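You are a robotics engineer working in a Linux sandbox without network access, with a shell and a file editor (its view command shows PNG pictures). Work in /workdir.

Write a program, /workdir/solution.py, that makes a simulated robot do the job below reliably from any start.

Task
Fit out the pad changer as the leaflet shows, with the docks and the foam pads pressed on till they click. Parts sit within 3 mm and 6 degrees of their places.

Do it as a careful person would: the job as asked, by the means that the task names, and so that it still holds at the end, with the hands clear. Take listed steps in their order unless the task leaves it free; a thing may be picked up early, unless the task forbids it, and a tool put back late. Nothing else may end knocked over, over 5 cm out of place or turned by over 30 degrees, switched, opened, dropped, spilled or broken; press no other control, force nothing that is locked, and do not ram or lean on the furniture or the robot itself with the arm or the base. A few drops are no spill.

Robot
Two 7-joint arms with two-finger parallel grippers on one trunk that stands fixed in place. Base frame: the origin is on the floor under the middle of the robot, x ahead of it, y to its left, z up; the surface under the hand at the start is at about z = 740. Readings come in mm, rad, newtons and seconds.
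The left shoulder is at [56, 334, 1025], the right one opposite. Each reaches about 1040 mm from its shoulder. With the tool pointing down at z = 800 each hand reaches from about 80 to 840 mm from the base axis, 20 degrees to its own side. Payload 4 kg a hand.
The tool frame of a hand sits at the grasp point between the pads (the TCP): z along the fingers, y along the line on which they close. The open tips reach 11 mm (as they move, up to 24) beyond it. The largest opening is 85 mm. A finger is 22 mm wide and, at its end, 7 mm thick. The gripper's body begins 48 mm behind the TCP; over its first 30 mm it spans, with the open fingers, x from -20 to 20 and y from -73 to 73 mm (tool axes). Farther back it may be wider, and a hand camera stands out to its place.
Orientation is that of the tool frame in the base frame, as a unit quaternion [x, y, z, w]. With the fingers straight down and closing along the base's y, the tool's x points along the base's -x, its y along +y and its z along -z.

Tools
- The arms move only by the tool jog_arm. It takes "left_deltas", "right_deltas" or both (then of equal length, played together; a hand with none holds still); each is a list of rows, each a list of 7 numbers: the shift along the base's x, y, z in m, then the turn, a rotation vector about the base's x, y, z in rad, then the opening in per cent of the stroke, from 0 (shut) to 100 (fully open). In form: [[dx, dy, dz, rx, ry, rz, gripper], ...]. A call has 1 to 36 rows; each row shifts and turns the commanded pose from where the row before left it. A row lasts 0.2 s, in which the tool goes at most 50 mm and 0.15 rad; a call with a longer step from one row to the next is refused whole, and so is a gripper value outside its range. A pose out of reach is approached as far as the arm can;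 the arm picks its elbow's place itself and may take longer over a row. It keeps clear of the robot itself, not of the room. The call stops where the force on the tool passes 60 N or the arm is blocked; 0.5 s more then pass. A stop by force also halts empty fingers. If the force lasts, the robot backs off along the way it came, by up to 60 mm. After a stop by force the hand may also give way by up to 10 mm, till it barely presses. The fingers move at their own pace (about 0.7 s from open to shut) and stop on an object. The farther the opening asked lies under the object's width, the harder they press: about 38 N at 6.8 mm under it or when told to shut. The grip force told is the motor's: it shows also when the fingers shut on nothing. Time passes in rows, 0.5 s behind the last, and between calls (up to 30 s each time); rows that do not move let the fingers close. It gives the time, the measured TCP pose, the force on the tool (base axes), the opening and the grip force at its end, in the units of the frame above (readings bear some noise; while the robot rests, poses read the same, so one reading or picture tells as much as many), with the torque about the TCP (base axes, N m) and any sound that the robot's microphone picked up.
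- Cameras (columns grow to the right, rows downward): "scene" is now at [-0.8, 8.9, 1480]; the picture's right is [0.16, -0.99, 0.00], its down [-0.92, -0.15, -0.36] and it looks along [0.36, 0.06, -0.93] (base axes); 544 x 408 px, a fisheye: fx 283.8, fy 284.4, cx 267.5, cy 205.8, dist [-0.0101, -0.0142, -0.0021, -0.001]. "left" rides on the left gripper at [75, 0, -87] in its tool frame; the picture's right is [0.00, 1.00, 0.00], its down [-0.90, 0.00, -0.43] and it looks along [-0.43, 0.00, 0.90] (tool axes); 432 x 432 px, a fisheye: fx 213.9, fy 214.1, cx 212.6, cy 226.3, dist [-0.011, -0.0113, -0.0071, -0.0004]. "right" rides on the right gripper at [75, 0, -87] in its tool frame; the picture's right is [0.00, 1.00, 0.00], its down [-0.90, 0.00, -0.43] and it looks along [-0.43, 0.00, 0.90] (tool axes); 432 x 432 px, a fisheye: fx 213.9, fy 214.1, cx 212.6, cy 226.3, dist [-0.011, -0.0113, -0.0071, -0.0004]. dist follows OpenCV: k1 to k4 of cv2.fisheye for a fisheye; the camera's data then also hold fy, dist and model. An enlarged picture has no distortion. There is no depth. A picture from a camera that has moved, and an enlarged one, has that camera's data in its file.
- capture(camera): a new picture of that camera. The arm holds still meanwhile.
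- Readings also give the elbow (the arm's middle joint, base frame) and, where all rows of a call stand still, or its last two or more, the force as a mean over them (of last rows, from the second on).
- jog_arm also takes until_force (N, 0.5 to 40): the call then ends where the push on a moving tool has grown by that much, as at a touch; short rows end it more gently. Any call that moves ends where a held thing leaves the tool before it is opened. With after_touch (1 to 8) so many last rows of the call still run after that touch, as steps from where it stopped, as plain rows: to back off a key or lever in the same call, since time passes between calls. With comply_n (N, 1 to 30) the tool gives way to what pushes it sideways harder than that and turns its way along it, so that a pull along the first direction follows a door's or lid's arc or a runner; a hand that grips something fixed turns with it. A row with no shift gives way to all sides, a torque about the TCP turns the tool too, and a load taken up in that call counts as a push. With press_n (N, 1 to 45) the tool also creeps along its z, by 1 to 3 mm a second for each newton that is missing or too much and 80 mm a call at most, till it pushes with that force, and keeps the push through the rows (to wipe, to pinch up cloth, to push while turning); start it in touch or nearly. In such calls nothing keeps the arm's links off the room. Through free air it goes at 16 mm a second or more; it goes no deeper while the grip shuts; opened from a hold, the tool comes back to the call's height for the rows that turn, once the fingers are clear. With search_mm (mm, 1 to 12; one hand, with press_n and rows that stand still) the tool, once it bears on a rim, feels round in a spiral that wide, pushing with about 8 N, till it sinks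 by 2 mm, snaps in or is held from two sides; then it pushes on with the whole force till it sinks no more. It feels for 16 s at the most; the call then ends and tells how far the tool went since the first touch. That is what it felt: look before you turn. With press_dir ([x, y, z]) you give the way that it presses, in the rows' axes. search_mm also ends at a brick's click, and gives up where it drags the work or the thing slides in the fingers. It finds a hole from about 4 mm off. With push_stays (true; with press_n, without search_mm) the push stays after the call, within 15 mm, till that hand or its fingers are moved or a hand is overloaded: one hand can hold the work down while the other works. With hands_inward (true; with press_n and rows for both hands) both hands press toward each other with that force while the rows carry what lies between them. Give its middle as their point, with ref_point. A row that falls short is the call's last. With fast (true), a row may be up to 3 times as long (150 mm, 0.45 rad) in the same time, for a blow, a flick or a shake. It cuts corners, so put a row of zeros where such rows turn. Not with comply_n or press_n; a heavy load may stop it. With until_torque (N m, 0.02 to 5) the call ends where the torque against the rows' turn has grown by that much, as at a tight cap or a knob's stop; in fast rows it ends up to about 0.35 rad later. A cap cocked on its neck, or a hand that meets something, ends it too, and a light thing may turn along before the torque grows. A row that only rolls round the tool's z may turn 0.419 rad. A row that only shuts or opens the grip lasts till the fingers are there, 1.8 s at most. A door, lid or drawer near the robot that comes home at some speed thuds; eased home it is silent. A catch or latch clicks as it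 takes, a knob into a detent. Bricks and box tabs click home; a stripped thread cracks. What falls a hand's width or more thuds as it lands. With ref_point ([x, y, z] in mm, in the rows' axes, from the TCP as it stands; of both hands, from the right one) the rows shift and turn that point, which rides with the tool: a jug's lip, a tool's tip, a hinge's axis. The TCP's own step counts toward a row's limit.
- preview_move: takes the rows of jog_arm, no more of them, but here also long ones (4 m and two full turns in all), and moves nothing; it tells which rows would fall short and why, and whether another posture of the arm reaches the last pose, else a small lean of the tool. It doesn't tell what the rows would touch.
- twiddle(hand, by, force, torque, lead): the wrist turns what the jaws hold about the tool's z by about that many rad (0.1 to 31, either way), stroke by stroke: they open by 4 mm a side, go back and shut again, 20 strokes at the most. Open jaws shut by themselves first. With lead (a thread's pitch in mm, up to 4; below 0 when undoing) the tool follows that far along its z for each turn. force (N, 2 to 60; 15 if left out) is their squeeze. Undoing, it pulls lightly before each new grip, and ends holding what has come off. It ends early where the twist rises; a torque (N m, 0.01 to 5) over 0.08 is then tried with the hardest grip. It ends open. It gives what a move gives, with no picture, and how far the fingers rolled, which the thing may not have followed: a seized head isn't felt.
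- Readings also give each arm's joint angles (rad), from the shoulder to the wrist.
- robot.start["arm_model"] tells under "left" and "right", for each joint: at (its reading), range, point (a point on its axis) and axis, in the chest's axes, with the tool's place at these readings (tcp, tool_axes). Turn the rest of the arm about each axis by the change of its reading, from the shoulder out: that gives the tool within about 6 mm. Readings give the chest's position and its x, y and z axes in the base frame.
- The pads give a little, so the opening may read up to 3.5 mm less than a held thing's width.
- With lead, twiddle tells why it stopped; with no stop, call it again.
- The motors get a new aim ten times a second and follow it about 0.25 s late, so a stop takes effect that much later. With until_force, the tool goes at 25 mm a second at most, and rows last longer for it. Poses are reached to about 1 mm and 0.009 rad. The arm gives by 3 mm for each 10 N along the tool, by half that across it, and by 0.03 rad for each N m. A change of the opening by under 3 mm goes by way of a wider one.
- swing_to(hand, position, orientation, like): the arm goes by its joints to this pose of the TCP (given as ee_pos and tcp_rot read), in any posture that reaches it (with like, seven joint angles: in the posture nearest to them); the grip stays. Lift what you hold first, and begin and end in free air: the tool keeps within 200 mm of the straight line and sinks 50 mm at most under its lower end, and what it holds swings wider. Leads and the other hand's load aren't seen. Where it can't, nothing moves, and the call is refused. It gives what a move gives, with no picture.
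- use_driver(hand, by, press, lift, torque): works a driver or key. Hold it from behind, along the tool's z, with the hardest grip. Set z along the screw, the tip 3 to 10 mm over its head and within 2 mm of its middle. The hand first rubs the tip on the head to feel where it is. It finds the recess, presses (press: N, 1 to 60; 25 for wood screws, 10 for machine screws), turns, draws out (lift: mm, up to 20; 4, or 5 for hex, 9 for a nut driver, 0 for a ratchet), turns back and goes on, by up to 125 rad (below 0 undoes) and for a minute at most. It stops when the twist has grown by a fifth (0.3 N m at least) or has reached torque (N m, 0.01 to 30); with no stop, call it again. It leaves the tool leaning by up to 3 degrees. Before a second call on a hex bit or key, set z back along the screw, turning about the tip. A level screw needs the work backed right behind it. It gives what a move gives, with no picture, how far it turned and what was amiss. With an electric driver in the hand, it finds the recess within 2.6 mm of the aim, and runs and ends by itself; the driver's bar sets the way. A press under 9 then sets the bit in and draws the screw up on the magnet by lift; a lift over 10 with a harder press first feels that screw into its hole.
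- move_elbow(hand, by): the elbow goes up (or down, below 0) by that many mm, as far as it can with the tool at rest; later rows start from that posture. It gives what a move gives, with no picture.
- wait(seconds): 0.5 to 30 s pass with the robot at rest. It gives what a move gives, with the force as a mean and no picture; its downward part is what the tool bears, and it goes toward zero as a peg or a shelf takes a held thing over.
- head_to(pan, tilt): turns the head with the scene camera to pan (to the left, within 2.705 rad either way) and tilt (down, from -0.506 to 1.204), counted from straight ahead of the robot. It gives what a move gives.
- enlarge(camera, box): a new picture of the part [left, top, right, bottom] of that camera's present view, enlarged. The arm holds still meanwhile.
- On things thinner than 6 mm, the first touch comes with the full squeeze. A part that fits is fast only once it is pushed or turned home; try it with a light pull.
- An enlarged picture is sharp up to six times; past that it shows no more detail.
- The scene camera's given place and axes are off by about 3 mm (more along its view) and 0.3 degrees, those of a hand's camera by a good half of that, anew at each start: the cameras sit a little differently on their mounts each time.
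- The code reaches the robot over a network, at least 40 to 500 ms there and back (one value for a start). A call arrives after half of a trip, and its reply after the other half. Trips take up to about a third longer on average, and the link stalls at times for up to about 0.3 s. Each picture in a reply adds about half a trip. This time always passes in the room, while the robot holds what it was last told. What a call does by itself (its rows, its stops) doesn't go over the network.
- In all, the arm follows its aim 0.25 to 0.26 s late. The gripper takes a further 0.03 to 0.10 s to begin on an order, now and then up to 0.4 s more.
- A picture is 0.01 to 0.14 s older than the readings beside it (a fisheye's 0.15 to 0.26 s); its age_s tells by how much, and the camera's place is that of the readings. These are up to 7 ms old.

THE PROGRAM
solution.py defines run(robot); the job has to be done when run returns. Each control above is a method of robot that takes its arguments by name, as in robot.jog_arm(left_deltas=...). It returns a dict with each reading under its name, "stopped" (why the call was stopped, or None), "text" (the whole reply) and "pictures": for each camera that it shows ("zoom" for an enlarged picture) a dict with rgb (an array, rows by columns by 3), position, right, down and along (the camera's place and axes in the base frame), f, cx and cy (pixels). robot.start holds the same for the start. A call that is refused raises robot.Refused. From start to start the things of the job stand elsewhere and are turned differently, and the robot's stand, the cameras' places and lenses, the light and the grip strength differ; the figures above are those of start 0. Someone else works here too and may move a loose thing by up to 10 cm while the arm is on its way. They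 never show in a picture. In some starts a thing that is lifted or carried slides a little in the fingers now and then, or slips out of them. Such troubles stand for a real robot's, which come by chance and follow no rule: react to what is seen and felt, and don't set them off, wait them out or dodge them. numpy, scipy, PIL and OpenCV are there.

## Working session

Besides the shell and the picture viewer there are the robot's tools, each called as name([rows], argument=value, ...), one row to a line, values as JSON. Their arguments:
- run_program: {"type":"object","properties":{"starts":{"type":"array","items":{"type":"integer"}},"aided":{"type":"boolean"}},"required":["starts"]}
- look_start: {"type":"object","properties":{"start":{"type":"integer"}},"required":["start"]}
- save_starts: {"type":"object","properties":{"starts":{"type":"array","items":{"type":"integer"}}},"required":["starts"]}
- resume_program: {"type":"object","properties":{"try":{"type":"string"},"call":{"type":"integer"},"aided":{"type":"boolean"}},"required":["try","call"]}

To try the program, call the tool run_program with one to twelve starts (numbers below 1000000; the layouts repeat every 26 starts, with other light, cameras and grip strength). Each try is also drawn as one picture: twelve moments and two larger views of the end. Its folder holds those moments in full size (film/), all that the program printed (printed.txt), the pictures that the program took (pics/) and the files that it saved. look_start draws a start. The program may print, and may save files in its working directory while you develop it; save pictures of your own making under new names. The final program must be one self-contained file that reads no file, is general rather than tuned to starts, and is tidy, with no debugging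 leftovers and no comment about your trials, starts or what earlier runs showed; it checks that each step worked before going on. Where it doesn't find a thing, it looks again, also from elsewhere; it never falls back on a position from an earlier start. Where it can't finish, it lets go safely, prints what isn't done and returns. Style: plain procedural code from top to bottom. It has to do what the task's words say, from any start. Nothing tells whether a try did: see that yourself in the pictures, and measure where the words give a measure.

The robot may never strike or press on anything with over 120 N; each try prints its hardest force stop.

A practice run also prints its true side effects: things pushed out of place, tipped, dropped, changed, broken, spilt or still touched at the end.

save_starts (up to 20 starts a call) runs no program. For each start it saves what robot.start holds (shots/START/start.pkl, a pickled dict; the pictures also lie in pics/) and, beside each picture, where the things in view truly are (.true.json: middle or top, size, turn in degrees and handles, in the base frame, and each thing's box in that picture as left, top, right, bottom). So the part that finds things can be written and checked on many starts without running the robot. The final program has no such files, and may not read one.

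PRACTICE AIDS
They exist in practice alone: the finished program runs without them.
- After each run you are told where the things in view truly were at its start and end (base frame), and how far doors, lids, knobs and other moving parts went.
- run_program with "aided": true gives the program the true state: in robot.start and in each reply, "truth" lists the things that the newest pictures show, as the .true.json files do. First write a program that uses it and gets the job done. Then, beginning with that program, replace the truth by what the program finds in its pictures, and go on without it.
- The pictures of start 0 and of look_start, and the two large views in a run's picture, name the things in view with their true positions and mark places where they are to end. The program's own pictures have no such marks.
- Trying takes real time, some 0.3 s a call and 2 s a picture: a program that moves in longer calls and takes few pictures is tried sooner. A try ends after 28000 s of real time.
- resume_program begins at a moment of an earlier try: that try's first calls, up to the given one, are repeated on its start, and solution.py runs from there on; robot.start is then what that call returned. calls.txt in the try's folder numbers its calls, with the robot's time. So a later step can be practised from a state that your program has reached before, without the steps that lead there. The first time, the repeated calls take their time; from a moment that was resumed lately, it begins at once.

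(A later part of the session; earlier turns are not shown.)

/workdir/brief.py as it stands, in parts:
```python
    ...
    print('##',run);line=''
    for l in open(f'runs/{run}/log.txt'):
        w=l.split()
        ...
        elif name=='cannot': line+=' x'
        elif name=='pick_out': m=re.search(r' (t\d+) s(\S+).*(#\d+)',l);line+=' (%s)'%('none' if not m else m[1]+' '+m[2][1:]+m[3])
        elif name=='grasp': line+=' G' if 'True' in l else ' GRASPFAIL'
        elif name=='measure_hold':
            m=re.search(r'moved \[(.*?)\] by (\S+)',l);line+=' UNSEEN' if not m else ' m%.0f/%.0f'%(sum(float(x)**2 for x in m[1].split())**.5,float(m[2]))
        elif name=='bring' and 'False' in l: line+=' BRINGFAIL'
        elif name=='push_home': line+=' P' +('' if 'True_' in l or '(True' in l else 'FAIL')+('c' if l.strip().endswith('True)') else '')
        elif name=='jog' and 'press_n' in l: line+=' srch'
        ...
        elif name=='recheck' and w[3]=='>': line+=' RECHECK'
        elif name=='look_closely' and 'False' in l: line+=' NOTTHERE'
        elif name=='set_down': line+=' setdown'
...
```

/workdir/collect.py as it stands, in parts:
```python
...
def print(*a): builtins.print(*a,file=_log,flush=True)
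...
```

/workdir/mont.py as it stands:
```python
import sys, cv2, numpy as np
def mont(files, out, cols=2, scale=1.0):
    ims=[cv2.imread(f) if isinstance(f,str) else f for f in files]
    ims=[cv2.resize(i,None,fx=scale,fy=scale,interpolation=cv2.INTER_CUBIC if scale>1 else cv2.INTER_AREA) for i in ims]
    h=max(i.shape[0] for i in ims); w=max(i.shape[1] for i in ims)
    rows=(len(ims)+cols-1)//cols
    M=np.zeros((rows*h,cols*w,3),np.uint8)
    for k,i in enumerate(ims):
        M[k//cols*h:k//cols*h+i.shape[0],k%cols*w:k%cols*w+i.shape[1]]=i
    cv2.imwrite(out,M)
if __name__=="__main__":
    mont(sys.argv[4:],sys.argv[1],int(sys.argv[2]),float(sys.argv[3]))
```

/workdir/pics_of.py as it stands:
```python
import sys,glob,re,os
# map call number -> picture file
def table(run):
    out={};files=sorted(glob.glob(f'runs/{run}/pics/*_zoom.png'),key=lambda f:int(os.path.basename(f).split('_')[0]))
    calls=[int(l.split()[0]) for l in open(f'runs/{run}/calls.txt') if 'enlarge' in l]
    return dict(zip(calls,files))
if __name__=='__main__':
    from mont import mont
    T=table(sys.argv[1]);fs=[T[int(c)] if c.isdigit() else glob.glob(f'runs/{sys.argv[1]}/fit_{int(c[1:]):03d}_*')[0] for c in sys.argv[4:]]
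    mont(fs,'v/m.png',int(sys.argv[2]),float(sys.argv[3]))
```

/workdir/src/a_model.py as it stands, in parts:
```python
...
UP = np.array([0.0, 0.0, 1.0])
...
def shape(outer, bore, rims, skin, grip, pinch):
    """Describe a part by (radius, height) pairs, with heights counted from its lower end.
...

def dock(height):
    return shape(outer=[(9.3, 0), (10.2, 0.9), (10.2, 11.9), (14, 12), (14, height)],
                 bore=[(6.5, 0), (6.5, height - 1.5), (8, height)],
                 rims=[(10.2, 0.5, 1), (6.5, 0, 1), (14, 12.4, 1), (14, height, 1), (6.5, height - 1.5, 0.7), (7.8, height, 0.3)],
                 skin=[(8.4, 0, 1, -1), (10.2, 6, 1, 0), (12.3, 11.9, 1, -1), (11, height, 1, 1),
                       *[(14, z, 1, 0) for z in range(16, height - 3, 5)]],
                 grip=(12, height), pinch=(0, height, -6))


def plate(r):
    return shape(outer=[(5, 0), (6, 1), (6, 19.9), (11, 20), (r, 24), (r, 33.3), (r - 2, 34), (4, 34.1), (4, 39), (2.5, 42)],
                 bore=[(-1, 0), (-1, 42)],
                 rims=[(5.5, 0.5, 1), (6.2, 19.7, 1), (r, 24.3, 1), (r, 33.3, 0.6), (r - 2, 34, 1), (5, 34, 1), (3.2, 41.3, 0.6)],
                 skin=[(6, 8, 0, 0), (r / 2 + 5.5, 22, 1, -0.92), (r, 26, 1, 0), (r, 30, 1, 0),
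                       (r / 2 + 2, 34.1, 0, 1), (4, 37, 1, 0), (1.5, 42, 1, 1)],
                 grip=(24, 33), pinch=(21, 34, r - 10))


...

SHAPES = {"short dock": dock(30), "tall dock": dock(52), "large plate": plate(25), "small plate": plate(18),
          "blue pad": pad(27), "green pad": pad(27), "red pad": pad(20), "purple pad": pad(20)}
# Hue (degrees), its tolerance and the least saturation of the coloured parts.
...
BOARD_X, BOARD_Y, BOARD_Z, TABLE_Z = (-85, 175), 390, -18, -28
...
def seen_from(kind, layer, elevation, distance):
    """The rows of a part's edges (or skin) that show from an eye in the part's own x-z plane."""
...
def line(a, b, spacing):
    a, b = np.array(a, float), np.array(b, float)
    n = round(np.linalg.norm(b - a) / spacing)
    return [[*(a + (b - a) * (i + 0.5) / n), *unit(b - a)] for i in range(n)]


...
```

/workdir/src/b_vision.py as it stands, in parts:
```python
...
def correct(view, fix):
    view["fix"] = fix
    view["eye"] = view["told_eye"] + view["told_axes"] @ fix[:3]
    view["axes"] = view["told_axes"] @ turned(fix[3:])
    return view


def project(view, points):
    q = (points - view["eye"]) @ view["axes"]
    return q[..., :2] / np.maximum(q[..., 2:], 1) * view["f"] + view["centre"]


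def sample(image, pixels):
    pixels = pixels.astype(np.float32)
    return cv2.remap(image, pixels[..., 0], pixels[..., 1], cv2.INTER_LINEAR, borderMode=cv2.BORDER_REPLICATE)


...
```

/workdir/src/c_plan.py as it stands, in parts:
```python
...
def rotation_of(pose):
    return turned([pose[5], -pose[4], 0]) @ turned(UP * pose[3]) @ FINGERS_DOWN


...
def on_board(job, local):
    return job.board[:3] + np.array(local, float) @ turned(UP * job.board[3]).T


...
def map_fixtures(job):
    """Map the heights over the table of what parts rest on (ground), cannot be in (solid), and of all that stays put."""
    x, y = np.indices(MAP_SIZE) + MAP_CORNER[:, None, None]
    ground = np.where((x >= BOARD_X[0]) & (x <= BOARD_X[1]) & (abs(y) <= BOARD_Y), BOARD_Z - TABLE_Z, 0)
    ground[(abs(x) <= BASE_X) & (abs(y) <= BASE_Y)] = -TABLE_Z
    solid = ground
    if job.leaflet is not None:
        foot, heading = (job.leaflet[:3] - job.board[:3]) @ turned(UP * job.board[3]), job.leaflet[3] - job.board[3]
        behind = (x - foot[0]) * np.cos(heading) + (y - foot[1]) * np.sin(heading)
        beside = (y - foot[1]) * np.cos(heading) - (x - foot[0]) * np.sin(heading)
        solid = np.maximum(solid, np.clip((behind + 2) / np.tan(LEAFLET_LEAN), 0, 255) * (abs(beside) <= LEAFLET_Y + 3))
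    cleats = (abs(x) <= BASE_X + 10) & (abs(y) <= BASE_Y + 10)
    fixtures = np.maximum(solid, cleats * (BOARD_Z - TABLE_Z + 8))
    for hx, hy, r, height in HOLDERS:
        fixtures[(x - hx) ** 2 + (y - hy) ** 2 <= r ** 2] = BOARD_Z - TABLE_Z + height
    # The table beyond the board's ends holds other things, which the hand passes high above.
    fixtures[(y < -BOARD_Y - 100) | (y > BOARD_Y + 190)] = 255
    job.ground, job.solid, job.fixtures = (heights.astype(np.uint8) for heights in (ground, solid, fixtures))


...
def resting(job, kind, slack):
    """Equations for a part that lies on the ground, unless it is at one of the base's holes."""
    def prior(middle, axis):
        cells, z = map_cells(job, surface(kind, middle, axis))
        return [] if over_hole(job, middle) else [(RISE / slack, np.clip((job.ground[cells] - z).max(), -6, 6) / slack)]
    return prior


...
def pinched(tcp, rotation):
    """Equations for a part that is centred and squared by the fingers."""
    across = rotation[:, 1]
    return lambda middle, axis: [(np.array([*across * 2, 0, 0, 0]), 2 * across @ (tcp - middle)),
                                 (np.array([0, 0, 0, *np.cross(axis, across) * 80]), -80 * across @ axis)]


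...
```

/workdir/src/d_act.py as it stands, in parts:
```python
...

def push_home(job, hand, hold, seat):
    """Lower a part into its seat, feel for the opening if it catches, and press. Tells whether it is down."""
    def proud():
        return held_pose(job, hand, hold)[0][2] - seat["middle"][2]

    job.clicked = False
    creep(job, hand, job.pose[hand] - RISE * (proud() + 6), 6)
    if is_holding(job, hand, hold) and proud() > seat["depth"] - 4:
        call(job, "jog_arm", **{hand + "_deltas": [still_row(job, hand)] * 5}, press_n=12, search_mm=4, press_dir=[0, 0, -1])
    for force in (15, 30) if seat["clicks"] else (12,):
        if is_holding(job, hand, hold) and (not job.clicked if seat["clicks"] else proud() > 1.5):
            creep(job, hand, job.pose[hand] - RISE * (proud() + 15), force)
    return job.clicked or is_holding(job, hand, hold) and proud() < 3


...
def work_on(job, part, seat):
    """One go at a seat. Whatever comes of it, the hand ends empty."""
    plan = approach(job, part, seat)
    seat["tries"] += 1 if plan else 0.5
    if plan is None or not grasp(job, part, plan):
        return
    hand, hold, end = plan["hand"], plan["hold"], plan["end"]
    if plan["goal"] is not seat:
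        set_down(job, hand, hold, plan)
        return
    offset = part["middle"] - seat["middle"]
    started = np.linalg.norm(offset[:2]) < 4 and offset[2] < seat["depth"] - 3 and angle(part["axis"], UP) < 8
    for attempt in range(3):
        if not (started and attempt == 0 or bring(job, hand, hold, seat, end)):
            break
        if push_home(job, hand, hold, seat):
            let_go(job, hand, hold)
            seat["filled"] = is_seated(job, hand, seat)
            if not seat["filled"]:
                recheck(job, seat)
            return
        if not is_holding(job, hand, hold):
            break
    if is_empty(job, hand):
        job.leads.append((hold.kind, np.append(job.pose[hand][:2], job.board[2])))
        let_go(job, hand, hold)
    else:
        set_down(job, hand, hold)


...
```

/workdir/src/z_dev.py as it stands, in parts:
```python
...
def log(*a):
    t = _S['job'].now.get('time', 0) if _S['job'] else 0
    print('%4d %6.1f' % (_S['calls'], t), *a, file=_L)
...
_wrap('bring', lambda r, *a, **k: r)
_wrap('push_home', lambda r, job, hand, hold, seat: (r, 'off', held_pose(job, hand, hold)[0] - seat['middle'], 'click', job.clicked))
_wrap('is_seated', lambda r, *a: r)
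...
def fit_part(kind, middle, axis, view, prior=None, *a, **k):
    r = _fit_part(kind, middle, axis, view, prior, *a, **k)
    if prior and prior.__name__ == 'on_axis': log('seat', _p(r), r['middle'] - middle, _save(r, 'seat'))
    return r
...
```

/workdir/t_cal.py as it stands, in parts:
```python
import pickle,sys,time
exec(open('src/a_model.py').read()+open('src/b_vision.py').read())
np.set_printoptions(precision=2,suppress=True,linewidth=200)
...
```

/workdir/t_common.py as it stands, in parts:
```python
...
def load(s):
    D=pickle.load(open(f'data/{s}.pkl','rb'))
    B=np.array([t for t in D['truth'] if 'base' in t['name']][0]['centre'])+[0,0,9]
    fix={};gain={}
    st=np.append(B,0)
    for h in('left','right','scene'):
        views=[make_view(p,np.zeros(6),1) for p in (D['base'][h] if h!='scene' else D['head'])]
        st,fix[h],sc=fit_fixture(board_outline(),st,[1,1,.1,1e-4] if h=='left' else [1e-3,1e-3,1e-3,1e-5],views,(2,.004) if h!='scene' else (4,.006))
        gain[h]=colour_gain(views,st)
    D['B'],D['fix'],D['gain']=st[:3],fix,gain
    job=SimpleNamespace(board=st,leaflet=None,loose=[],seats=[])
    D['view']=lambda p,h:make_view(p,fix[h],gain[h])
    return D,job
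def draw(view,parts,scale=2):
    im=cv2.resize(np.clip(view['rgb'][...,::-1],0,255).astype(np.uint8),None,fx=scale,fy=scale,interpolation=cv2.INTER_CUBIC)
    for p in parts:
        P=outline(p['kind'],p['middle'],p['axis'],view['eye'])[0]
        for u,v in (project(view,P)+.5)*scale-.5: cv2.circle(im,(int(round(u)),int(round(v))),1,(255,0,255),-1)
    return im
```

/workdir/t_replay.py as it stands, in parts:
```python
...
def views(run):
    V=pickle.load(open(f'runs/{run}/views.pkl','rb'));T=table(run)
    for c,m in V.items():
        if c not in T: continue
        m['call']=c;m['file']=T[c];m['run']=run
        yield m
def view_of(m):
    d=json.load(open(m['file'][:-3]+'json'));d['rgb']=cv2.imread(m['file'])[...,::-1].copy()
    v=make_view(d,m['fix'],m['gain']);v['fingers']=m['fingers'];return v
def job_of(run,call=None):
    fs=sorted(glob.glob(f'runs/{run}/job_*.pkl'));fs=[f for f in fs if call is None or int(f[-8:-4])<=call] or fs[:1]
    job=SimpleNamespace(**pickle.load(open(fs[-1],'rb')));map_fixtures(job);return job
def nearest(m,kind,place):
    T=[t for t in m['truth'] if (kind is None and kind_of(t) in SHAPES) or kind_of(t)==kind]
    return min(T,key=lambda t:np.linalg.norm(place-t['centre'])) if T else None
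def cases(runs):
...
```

```bash
cd /workdir; cat > t_off.py <<'E'
from t_common import *
import re
for run in sys.argv[1:]:
    out={'l':[],'r':[]};fix=[]
    for l in open(f'runs/{run}/log.txt'):
        w=l.split()
        if len(w)<4: continue
        if w[2]=='jog': h=w[3];pose=np.array([float(x) for x in l.split('[')[1].split(']')[0].split()]);srch=locals().get('srch',0) or 'press_n' in l
        if w[2]=='fit_fixture': fix.append(l[l.index('fix ['):l.index('share')])
        if w[2]=='pick_out' and 'err' in l:
            e=np.array([float(x) for x in l.split('err [')[1].split(']')[0].split()])
        if w[2]=='look_closely': le=e@rotation_of(pose)
        if w[2]=='measure_hold' and 'err' in l: me=np.array([float(x) for x in l.split('err [')[1].split(']')[0].split()])@rotation_of(pose);k=l.split('deg')[1].split()[:2]
        if w[2]=='push_home':
            off=np.array([float(x) for x in l.split('array([')[1].split(']')[0].split(',')])@rotation_of(pose)
            out[h].append('%s%s:%.1f,%.1f/%.1f,%.1f/%.1f%s'%(k[0][0],k[1][0],le[0],le[2],me[0],me[2],off[0],'*' if srch else ''));srch=0
    print(run,fix[2],fix[3])
    for h in out: print('  ',h,*out[h])
E
python3 t_off.py $(cd runs; ls -d 015_* 013_start[129])
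```

```text
013_start1 fix [-0.22 -1.22 -0.75] [ 1.25  0.66 -1.44]  fix [1.   0.5  2.92] [-0.22  1.7   0.35] 
   l sd:-0.8,1.1/-1.6,1.2/-1.9* td:-0.8,0.4/-1.2,0.8/-1.1* lp:-0.8,0.5/-0.4,0.4/-0.7
   r sd:-0.2,-0.0/-0.1,0.4/-0.4* td:-0.2,0.3/0.2,2.5/0.5 lp:-0.9,0.2/-0.8,0.1/0.2 sp:-0.6,-0.1/-0.8,-0.1/-0.3 sp:-0.8,0.2/-1.4,0.4/-0.7 bp:0.3,0.5/-0.5,-0.2/-0.9 gp:-0.1,1.1/0.0,-0.1/1.4 pp:-0.2,0.9/0.1,0.2/1.7* rp:0.8,0.2/-1.4,1.2/-0.2
013_start2 fix [-0.19  0.77 -1.63] [-1.46  1.05 -0.88]  fix [-1.13 -2.02 -2.24] [ 3.15  0.62 -1.87] 
   l sd:-0.1,0.7/-1.1,1.6/-1.2* sd:-1.6,3.5/-1.5,2.3/-0.4 td:-0.5,1.3/-1.4,1.5/-1.1 td:-0.2,0.6/-0.7,1.8/-0.6* lp:-0.6,0.6/-0.1,0.3/-0.0 lp:0.1,2.1/0.4,0.4/1.2 bp:-0.7,1.6/-0.4,0.9/1.4
   r sp:-0.7,0.5/-0.5,-0.1/-1.1 sp:-0.3,-0.0/-0.7,0.5/-0.8 gp:-0.3,1.1/0.4,-0.7/0.5 pp:-0.4,1.4/-0.4,1.1/1.9 rp:-0.2,1.3/-0.5,0.9/1.6
013_start9 fix [1.75 0.97 0.01] [ 2.71  0.83 -1.06]  fix [ 0.18  0.84 -1.85] [-1.48  1.43 -4.09] 
   l sd:-1.2,0.7/-1.2,0.8/-1.1 sd:-1.4,-0.1/-2.0,0.9/-1.5* td:-0.7,-1.2/-0.3,-1.4/-0.3 lp:-1.1,-0.6/0.1,-1.1/-0.2
   r td:0.5,0.3/-1.2,0.5/-1.3 lp:-0.3,-0.1/-0.8,-0.1/-0.7 sp:-0.2,0.0/-1.4,0.6/-1.9 sp:-0.4,0.0/-0.9,-0.2/-1.6 bp:-0.1,0.5/0.1,-0.8/1.0 gp:-1.1,0.8/-1.3,0.8/0.0 pp:0.8,-0.7/1.0,-2.0/1.3 rp:0.1,0.1/0.9,-0.6/1.4
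015_start0 fix [2.1  1.19 0.75] [ 0.61  0.09 -2.27]  fix [ 1.11 -0.77 -2.34] [-3.03  4.18 -2.72] 
   l sd:-0.6,0.2/-0.5,0.7/-0.9* sd:-0.7,0.6/-1.3,1.0/-1.2 td:-0.4,0.5/-1.0,0.0/-1.3 td:-0.8,0.2/-0.4,0.4/0.0* lp:-0.8,-0.8/-0.4,-0.4/-0.4 lp:-0.6,-0.8/-0.4,-1.2/0.2 sp:-0.7,-0.3/-1.4,-0.3/-1.2
   r sp:-0.7,1.6/-1.3,-0.7/-0.4* bp:-1.2,1.1/-0.9,0.6/0.3 gp:0.2,0.3/0.7,-0.2/1.7 pp:0.5,-0.4/1.7,-2.3/0.2 rp:-0.5,1.4/-0.7,1.7/0.5
015_start37 fix [ 0.96  0.95 -1.48] [ 0.22  0.47 -2.89]  fix [0.75 0.68 0.42] [-2.35  2.52 -6.  ] 
   l sd:-1.1,0.5/-1.7,0.0/-1.3 sd:-0.4,-0.7/-1.4,-0.3/-0.9* td:0.6,-0.6/-1.3,-0.3/-0.8 td:-0.3,-0.9/-1.2,0.2/-1.2* lp:-0.8,-0.7/-0.9,-0.8/-0.4 sp:-0.1,-1.3/-0.4,-1.3/-0.3*
   r lp:-0.6,-0.6/-0.5,-0.4/-0.4 sp:-0.6,-0.1/-1.1,-0.1/-1.3 bp:-0.3,0.8/-0.0,1.0/0.3 gp:0.1,-0.1/0.7,-0.6/0.5 pp:0.3,-0.0/-0.2,0.2/1.7 rp:-0.3,0.8/-0.4,-0.2/0.3
015_start38 fix [ 0.15 -1.15 -1.97] [ 1.42 -0.69  0.3 ]  fix [2.3  0.7  2.31] [-1.33 -0.1  -0.08] 
   l sd:-1.4,2.5/-2.7,3.9/-3.0* sd:-1.1,1.4/-2.1,3.4/-3.0* td:-1.1,0.9/-0.8,1.0/-1.5 td:-0.9,1.5/-1.2,1.5/-1.6* lp:-1.1,0.8/-0.9,1.0/-0.4 sp:-1.5,1.1/-1.2,1.3/-0.5*
   r lp:-0.3,0.4/-1.5,0.3/-0.8 sp:-1.0,1.0/-2.0,1.2/-0.5* bp:-0.9,2.3/-2.0,2.6/-0.9 gp:-0.4,1.5/0.1,0.8/1.3 pp:-0.3,1.6/0.5,0.1/0.9 rp:-1.2,2.3/-1.4,2.2/0.2
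015_start57 fix [-0.45  1.97  4.95] [-1.88  0.25 -0.91]  fix [-0.87  2.57 -1.47] [-0.58 -0.3   0.84] 
   l sd:-1.0,1.0/-1.3,1.0/-1.8 sd:-1.0,1.9/-2.1,1.3/-1.5 td:-1.0,0.3/-0.6,0.6/-0.5 td:-0.1,-0.4/-0.7,-0.1/-0.5 lp:-0.2,-1.0/-0.4,-0.4/0.3 sp:-0.6,0.5/-0.7,0.2/0.2
   r lp:-0.7,-0.2/-0.4,-0.2/0.0 sp:-0.5,-0.3/-1.5,0.2/-1.2 bp:-1.5,0.9/-1.5,1.7/-0.9 gp:-0.9,1.1/-0.1,1.1/0.4 pp:0.5,-0.5/0.5,-0.5/0.5 rp:-0.6,1.3/0.7,0.0/0.8
015_start59 fix [-0.11  0.93  2.33] [ 2.82 -1.85 -1.98]  fix [-0.92  0.83  0.73] [-2.77 -3.46  1.18] 
   l sd:-0.2,0.8/-1.1,1.5/-0.8 sd:-0.6,0.6/-1.1,1.5/-1.1 td:-0.2,0.6/-0.2,0.9/-0.8 td:-0.8,1.5/-1.3,1.3/-0.6 lp:-0.1,-0.3/-0.1,-0.6/0.3 lp:-0.5,0.2/-0.6,0.2/0.1 sp:-0.6,-0.1/-1.4,0.1/-0.9 pp:-0.6,1.7/-0.1,1.1/0.3
   r sp:-0.0,-0.3/0.1,-0.5/0.2 bp:-1.1,1.0/-1.2,1.0/-0.9 gp:0.8,0.3/0.9,-0.1/0.4 rp:-0.4,1.8/-0.1,0.8/1.8
015_start8 fix [ 0.18  0.89 -0.85] [-0.13 -1.09  1.56]  fix [0.25 1.25 1.69] [-2.29 -0.11  0.31] 
   l sd:-0.9,1.5/-2.7,3.0/-2.7 sd:-1.5,4.3/-1.5,3.0/-0.0 td:0.0,0.6/-0.7,1.2/-0.5 lp:-0.5,1.0/0.2,0.1/0.0 lp:-1.3,1.6/-0.7,0.2/-0.4 sp:-0.4,0.6/-1.6,1.2/-0.8 sp:-1.2,1.7/-0.8,0.6/0.0 bp:-0.7,2.2/-1.5,2.3/0.3
   r td:-0.2,1.0/-0.7,0.2/0.3 gp:-0.0,1.3/0.3,1.2/1.5 pp:-0.8,2.2/-0.1,1.2/1.3 rp:-1.7,1.7/-0.9,2.7/0.8
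```

```bash
cd /workdir; cat > t_x.py <<'E'
from t_replay import *
import t_common
runs=sorted(os.path.basename(r) for r in glob.glob('runs/015_*'))+['013_start1','013_start2','013_start9']
C=[(k,m,view_of(m),nearest(m,k,m['place'])) for w,k,m,job in cases(runs) if w=='hold' and 'dock' in k]
C=[c for c in C if c[3] and c[3]['tilt']<6]
ims=[]
for k,m,v,t in C[:16:2]:
    tcp,rot=m['fingers'][:2];p=fit_part(k,np.array(t['centre']),UP,v,pinched(tcp,rot),(1.4,1,.7,.5,.5));ims.append(draw(v,[p],1))
mont(ims,'v/m.png',4,.7)
E
OMP_NUM_THREADS=1 python3 t_x.py
```

```text
(no output)
```

View /workdir/v/m.png

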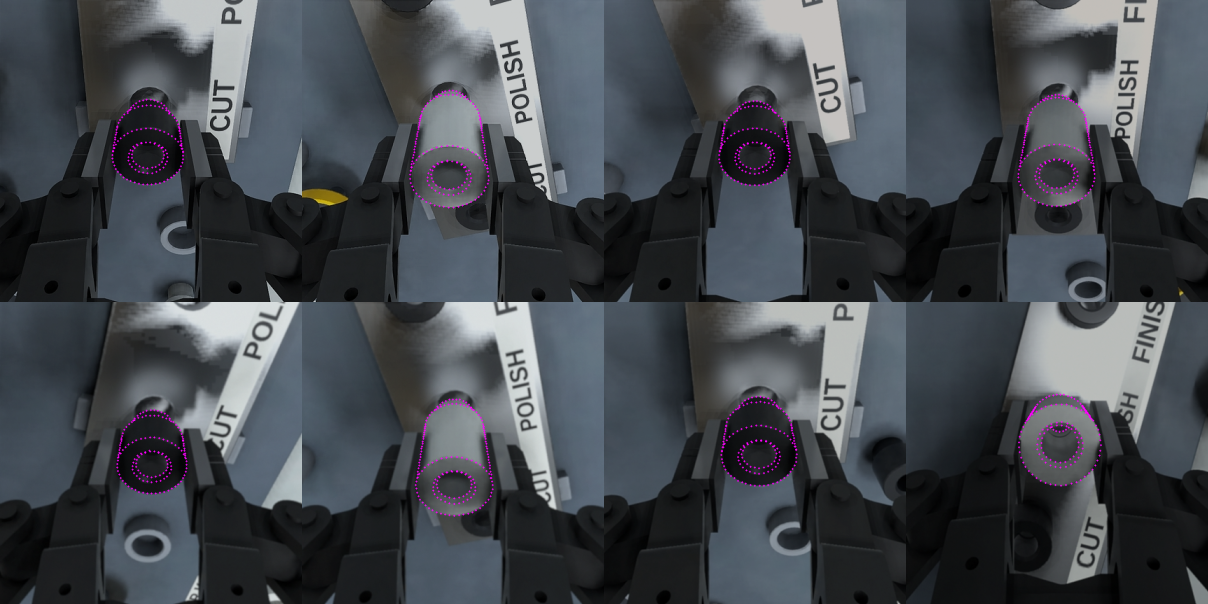

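```bash
cd /workdir; cat > t_x.py <<'E'
from t_replay import *
import t_common
runs=sorted(os.path.basename(r) for r in glob.glob('runs/015_*'))+['013_start1','013_start2','013_start9']
C=[(w,k,m,view_of(m),nearest(m,k,m['place']),job) for w,k,m,job in cases(runs) if w in('hold','look') and 'dock' in k]
C=[c for c in C if c[4] and c[4]['tilt']<6 and np.linalg.norm(c[2]['place']-c[4]['centre'])<10]
def dock(height,R,top,b0,b1):
    return shape(outer=[(9.3, 0), (10.2, 0.9), (10.2, 11.9), (R, 12), (R, height-.5), (top,height)],
                 bore=[(b0, 0), (b0, height - 1.5), (8, height)],
                 rims=[(10.2, 0.5, 1), (b0, 0, 1), (R, 12.4, 1), (top, height, 1), (b0, height - 1.5, 0.7), (b1, height, 0.3)],
                 skin=[(8.4, 0, 1, -1), (10.2, 6, 1, 0), (12.3, 11.9, 1, -1), (11, height, 1, 1),
                       *[(14, z, 1, 0) for z in range(16, height - 3, 5)]],
                 grip=(12, height), pinch=(0, height, -6))
for par in [(14,14,6.5,7.8),(14,13.7,6.5,7.8),(14,13.4,6.5,7.8),(13.8,13.8,6.5,7.8),(13.8,13.6,6.5,7.8),(13.8,13.6,6.3,7.6),(14,13.7,6.3,7.5),(14,13.7,6.7,8)]:
    SHAPES['short dock']=dock(30,*par);SHAPES['tall dock']=dock(52,*par);seen_from.cache_clear();line=''
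    for what in('hold','look'):
      for kind in('short dock','tall dock'):
        E=[]
        for w,k,m,v,t,job in C:
            if k!=kind or w!=what: continue
            tcp,rot=m['fingers'][:2];c=np.array(t['centre']);p=fit_part(k,c,UP,v,pinched(tcp,rot) if w=='hold' else resting(job,k,3),(1.4,1,.7,.5,.5))
            foot=(p['middle']-c-(p['axis']-UP)*SHAPES[k]['height']/2)@rot
            E.append([(p['middle']-c)@p['ray'],foot[0],p['score']])
        E=np.array(E);line+=' | %.1f±%.1f x %.1f±%.1f s%.3f'%(E[:,0].mean(),E[:,0].std(),E[:,1].mean(),E[:,1].std(),E[:,2].mean())
    print(par,line)
E
OMP_NUM_THREADS=1 python3 t_x.py
```

```text
(14, 14, 6.5, 7.8)  | 2.1±1.1 x -1.3±0.6 s0.683 | 0.9±0.8 x -0.7±0.6 s0.692 | 0.9±0.6 x -0.8±0.4 s0.786 | 0.5±0.8 x -0.4±0.6 s0.812
(14, 13.7, 6.5, 7.8)  | 1.0±1.0 x -0.8±0.6 s0.696 | -0.2±0.9 x -0.3±0.6 s0.702 | -0.7±0.8 x -0.3±0.5 s0.768 | -1.2±1.0 x 0.0±0.5 s0.797
(14, 13.4, 6.5, 7.8)  | -0.3±1.0 x -0.3±0.7 s0.698 | -1.3±1.2 x 0.1±0.8 s0.694 | -2.0±0.9 x -0.1±0.5 s0.714 | -2.9±1.1 x 0.5±0.6 s0.757
(13.8, 13.8, 6.5, 7.8)  | 1.0±1.0 x -0.7±0.6 s0.684 | -0.1±0.8 x -0.2±0.6 s0.694 | -0.8±0.7 x -0.1±0.5 s0.782 | -1.2±0.8 x 0.3±0.5 s0.801
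(13.8, 13.6, 6.5, 7.8)  | 0.2±1.1 x -0.4±0.7 s0.695 | -0.8±0.9 x 0.1±0.6 s0.693 | -1.8±0.8 x 0.1±0.5 s0.767 | -2.3±0.9 x 0.7±0.5 s0.788
(13.8, 13.6, 6.3, 7.6)  | -0.1±1.1 x -0.3±0.7 s0.685 | -1.1±1.0 x 0.2±0.7 s0.693 | -2.3±0.8 x 0.2±0.6 s0.778 | -2.6±0.9 x 0.7±0.5 s0.812
(14, 13.7, 6.3, 7.5)  | 0.8±1.0 x -0.8±0.7 s0.683 | -0.5±0.9 x -0.2±0.7 s0.699 | -1.1±0.8 x -0.4±0.5 s0.772 | -1.5±1.0 x 0.1±0.5 s0.813
(14, 13.7, 6.7, 8)  | 1.3±1.0 x -0.9±0.6 s0.692 | 0.0±0.9 x -0.4±0.5 s0.689 | -0.5±0.8 x -0.3±0.5 s0.735 | -1.0±1.0 x -0.0±0.5 s0.770
```

```bash
cd /workdir; python3 - <<'E'
s=open('src/a_model.py').read()
old=s[s.index("def dock(height):"):s.index("def plate(r):")]
new='''def dock(r, height):
    return shape(outer=[(9.3, 0), (10.2, 0.9), (10.2, 11.9), (r, 12), (r, height)],
                 bore=[(6.5, 0), (6.5, height - 1.5), (8, height)],
                 rims=[(10.2, 0.5, 1), (6.5, 0, 1), (r, 12.4, 1), (r, height, 1), (6.5, height - 1.5, 0.7),
                       (7.8, height, 0.3)],
                 skin=[(8.4, 0, 1, -1), (10.2, 6, 1, 0), (12.3, 11.9, 1, -1), (11, height, 1, 1),
                       *[(r, z, 1, 0) for z in range(16, height - 3, 5)]],
                 grip=(12, height), pinch=(0, height, -6))


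'''
s=s.replace(old,new)
s=s.replace('''SHAPES = {"short dock": dock(30), "tall dock": dock(52), "large plate": plate(25), "small plate": plate(18),
''','''SHAPES = {"short dock": dock(13.8, 30), "tall dock": dock(13.85, 52),
          "large plate": plate(24.9), "small plate": plate(17.85),
''')
open('src/a_model.py','w').write(s)
s=open('src/d_act.py').read()
s=s.replace("def push_home(job, hand, hold, seat):","def push_home(job, hand, hold, seat, reach):")
s=s.replace("press_n=12, search_mm=4,","press_n=12, search_mm=reach,")
s=s.replace("if push_home(job, hand, hold, seat):","if push_home(job, hand, hold, seat, 4 + 2 * attempt):")
open('src/d_act.py','w').write(s)
s=open('src/z_dev.py').read()
s=s.replace("lambda r, job, hand, hold, seat: (r, 'off'","lambda r, job, hand, hold, seat, reach: (r, 'off'")
open('src/z_dev.py','w').write(s)
E
cat > t_x.py <<'E'
from t_replay import *
ims=[]
for run in ['015_start8','015_start37','013_start9','012_start4']:
    job=job_of(run,0);m=next(views(run));v=view_of(m);correct(v,job.fix['scene'])
    x,y=np.meshgrid(np.arange(450,-450,-2.),np.arange(850,-850,-2.),indexing='ij')
    P=on_board(job,np.stack([x,y,0*x+TABLE_Z],-1));im=np.clip(sample(v['rgb'],project(v,P))[...,::-1],0,255).astype(np.uint8).copy()
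    for yy in range(-800,801,100): cv2.line(im,((850-yy)//2,0),((850-yy)//2,449),(0,0,255) if yy%500==0 else (0,200,255),1)
    for xx in range(-400,401,100): cv2.line(im,(0,(450-xx)//2),(849,(450-xx)//2),(0,0,255) if xx==0 else (0,200,255),1)
    ims.append(im)
mont(ims,'v/m.png',2,1)
E
OMP_NUM_THREADS=1 python3 t_x.py
```

```text
(no output)
```

View /workdir/v/m.png

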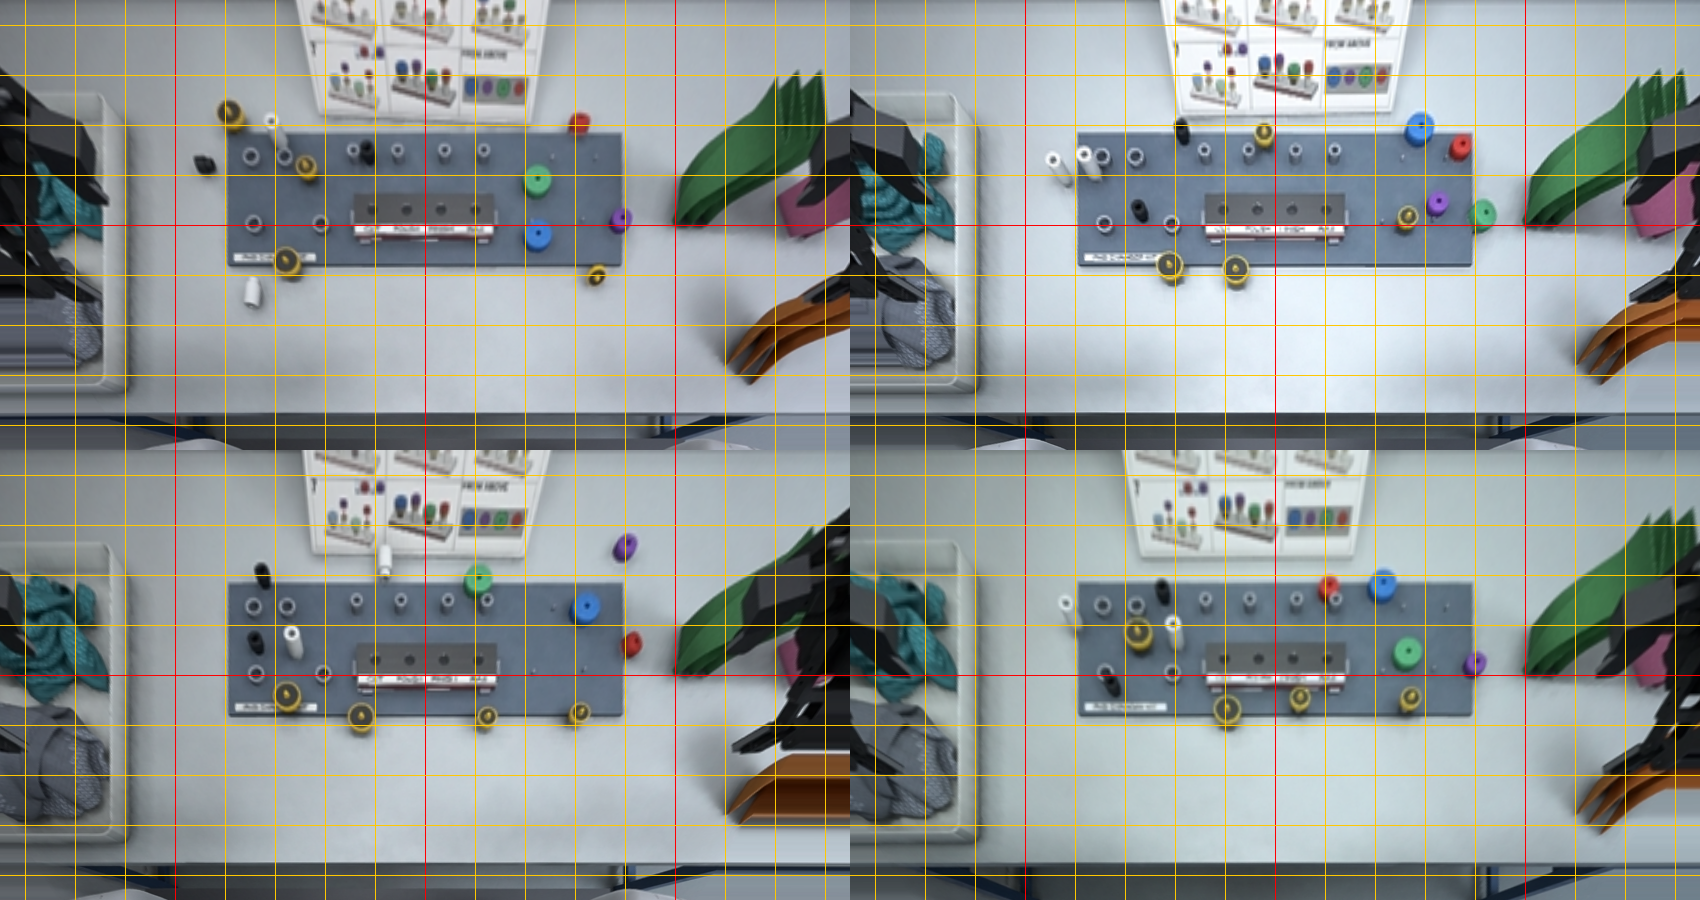

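```bash
cd /workdir; python3 - <<'E'
s=open('src/c_plan.py').read()
s=s.replace('''    # The table beyond the board's ends holds other things, which the hand passes high above.
    fixtures[(y < -BOARD_Y - 100) | (y > BOARD_Y + 190)] = 255
''','''    # Beyond the board's ends the bench holds a tray and file holders, which the hand passes high above.
    fixtures[(abs(y) > BOARD_Y + 195) | (y < -BOARD_Y - 102) & (x > -20) & (x < 200)] = 255
''')
open('src/c_plan.py','w').write(s)
E
awk 'length>120 {print FILENAME":"FNR": "$0}' src/[a-y]_*.py
```

```text
src/a_model.py:65:     return shape(outer=[(5, 0), (6, 1), (6, 19.9), (11, 20), (r, 24), (r, 33.3), (r - 2, 34), (4, 34.1), (4, 39), (2.5, 42)],
src/a_model.py:67:                  rims=[(5.5, 0.5, 1), (6.2, 19.7, 1), (r, 24.3, 1), (r, 33.3, 0.6), (r - 2, 34, 1), (5, 34, 1), (3.2, 41.3, 0.6)],
src/a_model.py:75:                  rims=[(r - 1.4, 0, 0.5), (5, 0, 1.5), (r - 1.2, 2, 1), (r, 5, 0), (r, 17, 0), (r - 1.3, 20, 0.3), (5, 20, 3)],
src/a_model.py:189:         rows += [[x + r * np.cos(t), y + r * np.sin(t), z, -np.sin(t), np.cos(t), 0] for t in np.arange(24) * np.pi / 12]
src/b_vision.py:111:     colour = min(1, 1.15 - np.average(wrong, weights=areas)) * min(1, 1.5 - 1.5 * np.average(wrong, weights=areas * coloured))
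src/b_vision.py:202:         stamp(template[..., 2], on_plane(view, place, frame, points), 0.8 * (coloured - 0.5) * areas / areas.sum(), step)
src/b_vision.py:252:         stamp_edges(template, view, place, frame, place + points @ turn.T, directions @ turn.T, np.ones(len(points)), step)
src/c_plan.py:65:     forearm = unit(arm - 420.8 * (cos * along + np.sqrt(1 - cos ** 2) * unit(outward - (along @ outward)[:, None] * along)))
src/c_plan.py:90:     """Map the heights over the table of what parts rest on (ground), cannot be in (solid), and of all that stays put."""
src/c_plan.py:208:     rotations = frame_about(place["axis"], toward) @ spins @ frame_about(hold.axis, np.cross([0, 1, 0], hold.axis) + UP / 99).T
src/c_plan.py:249:     axes = [np.array([np.sin(t) * np.cos(h), np.sin(t) * np.sin(h), np.cos(t)]) for t in tilts for h in np.arange(8) * np.pi / 4]
src/d_act.py:128:     spot = [lens["cx"], lens["cy"]] + unit(ray[:2]) * lens["f"] * off * (1 + lens["dist"] @ off ** np.array([2, 4, 6, 8]))
src/d_act.py:143:     poses = np.array([[0, 0, 0, yaw, *(outward * more + outward[::-1] * [-sway, sway])] for more in np.arange(lean, 0.9, 0.05)])
src/d_act.py:189:         for roll, lean, sway in ((0.6, 0, 0.3 * side), (2.0, 0, -0.3 * side), (3.5, 0.5, 0), (1.3, 0, 0), (2.7, 0.2, 0)):
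src/d_act.py:196:             job.board, slack = spot_fixture(board_outline(), views[-1], job.board[:3], np.array([40, 40])), [10, 10, 5, 0.05]
src/d_act.py:231:     return sum(not seat["filled"] for seat in job.seats if seat["kind"] == kind) - sum(p["kind"] == kind for p in job.loose)
src/d_act.py:308:     adopt(job, [pick_out(kind, snap(job, hand, seat["middle"], 140), seat["middle"], 25, prior=resting(job, kind, 3))], SURE)
src/d_act.py:343:     for x, y in [(x, y) for x in (-320, 360) for y in range(-500, 501, 250)] + [(x, y) for x in (-100, 140) for y in (-600, 600)]:
src/d_act.py:362:     found = pick_out(kind, snap(job, hand, middle, 140), middle, 30, AXES, [(middle, part["axis"])], resting(job, kind, 3))
src/d_act.py:386:     part = max(fits, key=lambda fit: fit["score"] - min(np.linalg.norm(fit["middle"] - middle) / 100 + angle(fit["axis"], axis) / 200, 0.2))
src/d_act.py:440:         if not (travel(job, hand, backed_off(plan["pick"], LOOK_HEIGHT)) if plan else hover(job, hand, part["middle"], 1.6)):
src/d_act.py:501:         call(job, "jog_arm", **{hand + "_deltas": [still_row(job, hand)] * 5}, press_n=12, search_mm=reach, press_dir=[0, 0, -1])
src/d_act.py:564:     seats = [dict(kind=kind, hole=hole, height=height, depth=depth, clicks=clicks, axis=UP, step=step, filled=False, tries=0)
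src/d_act.py:568:                           lens=lens, mount={}, fix={name: np.zeros(6) for name in lens}, gain={name: 1 for name in lens},
src/d_act.py:585:         return -1e6 * (distance < 25) + distance ** 2 - sum(np.sum((part["middle"] - twin["middle"]) ** 2) for twin in twins)
```

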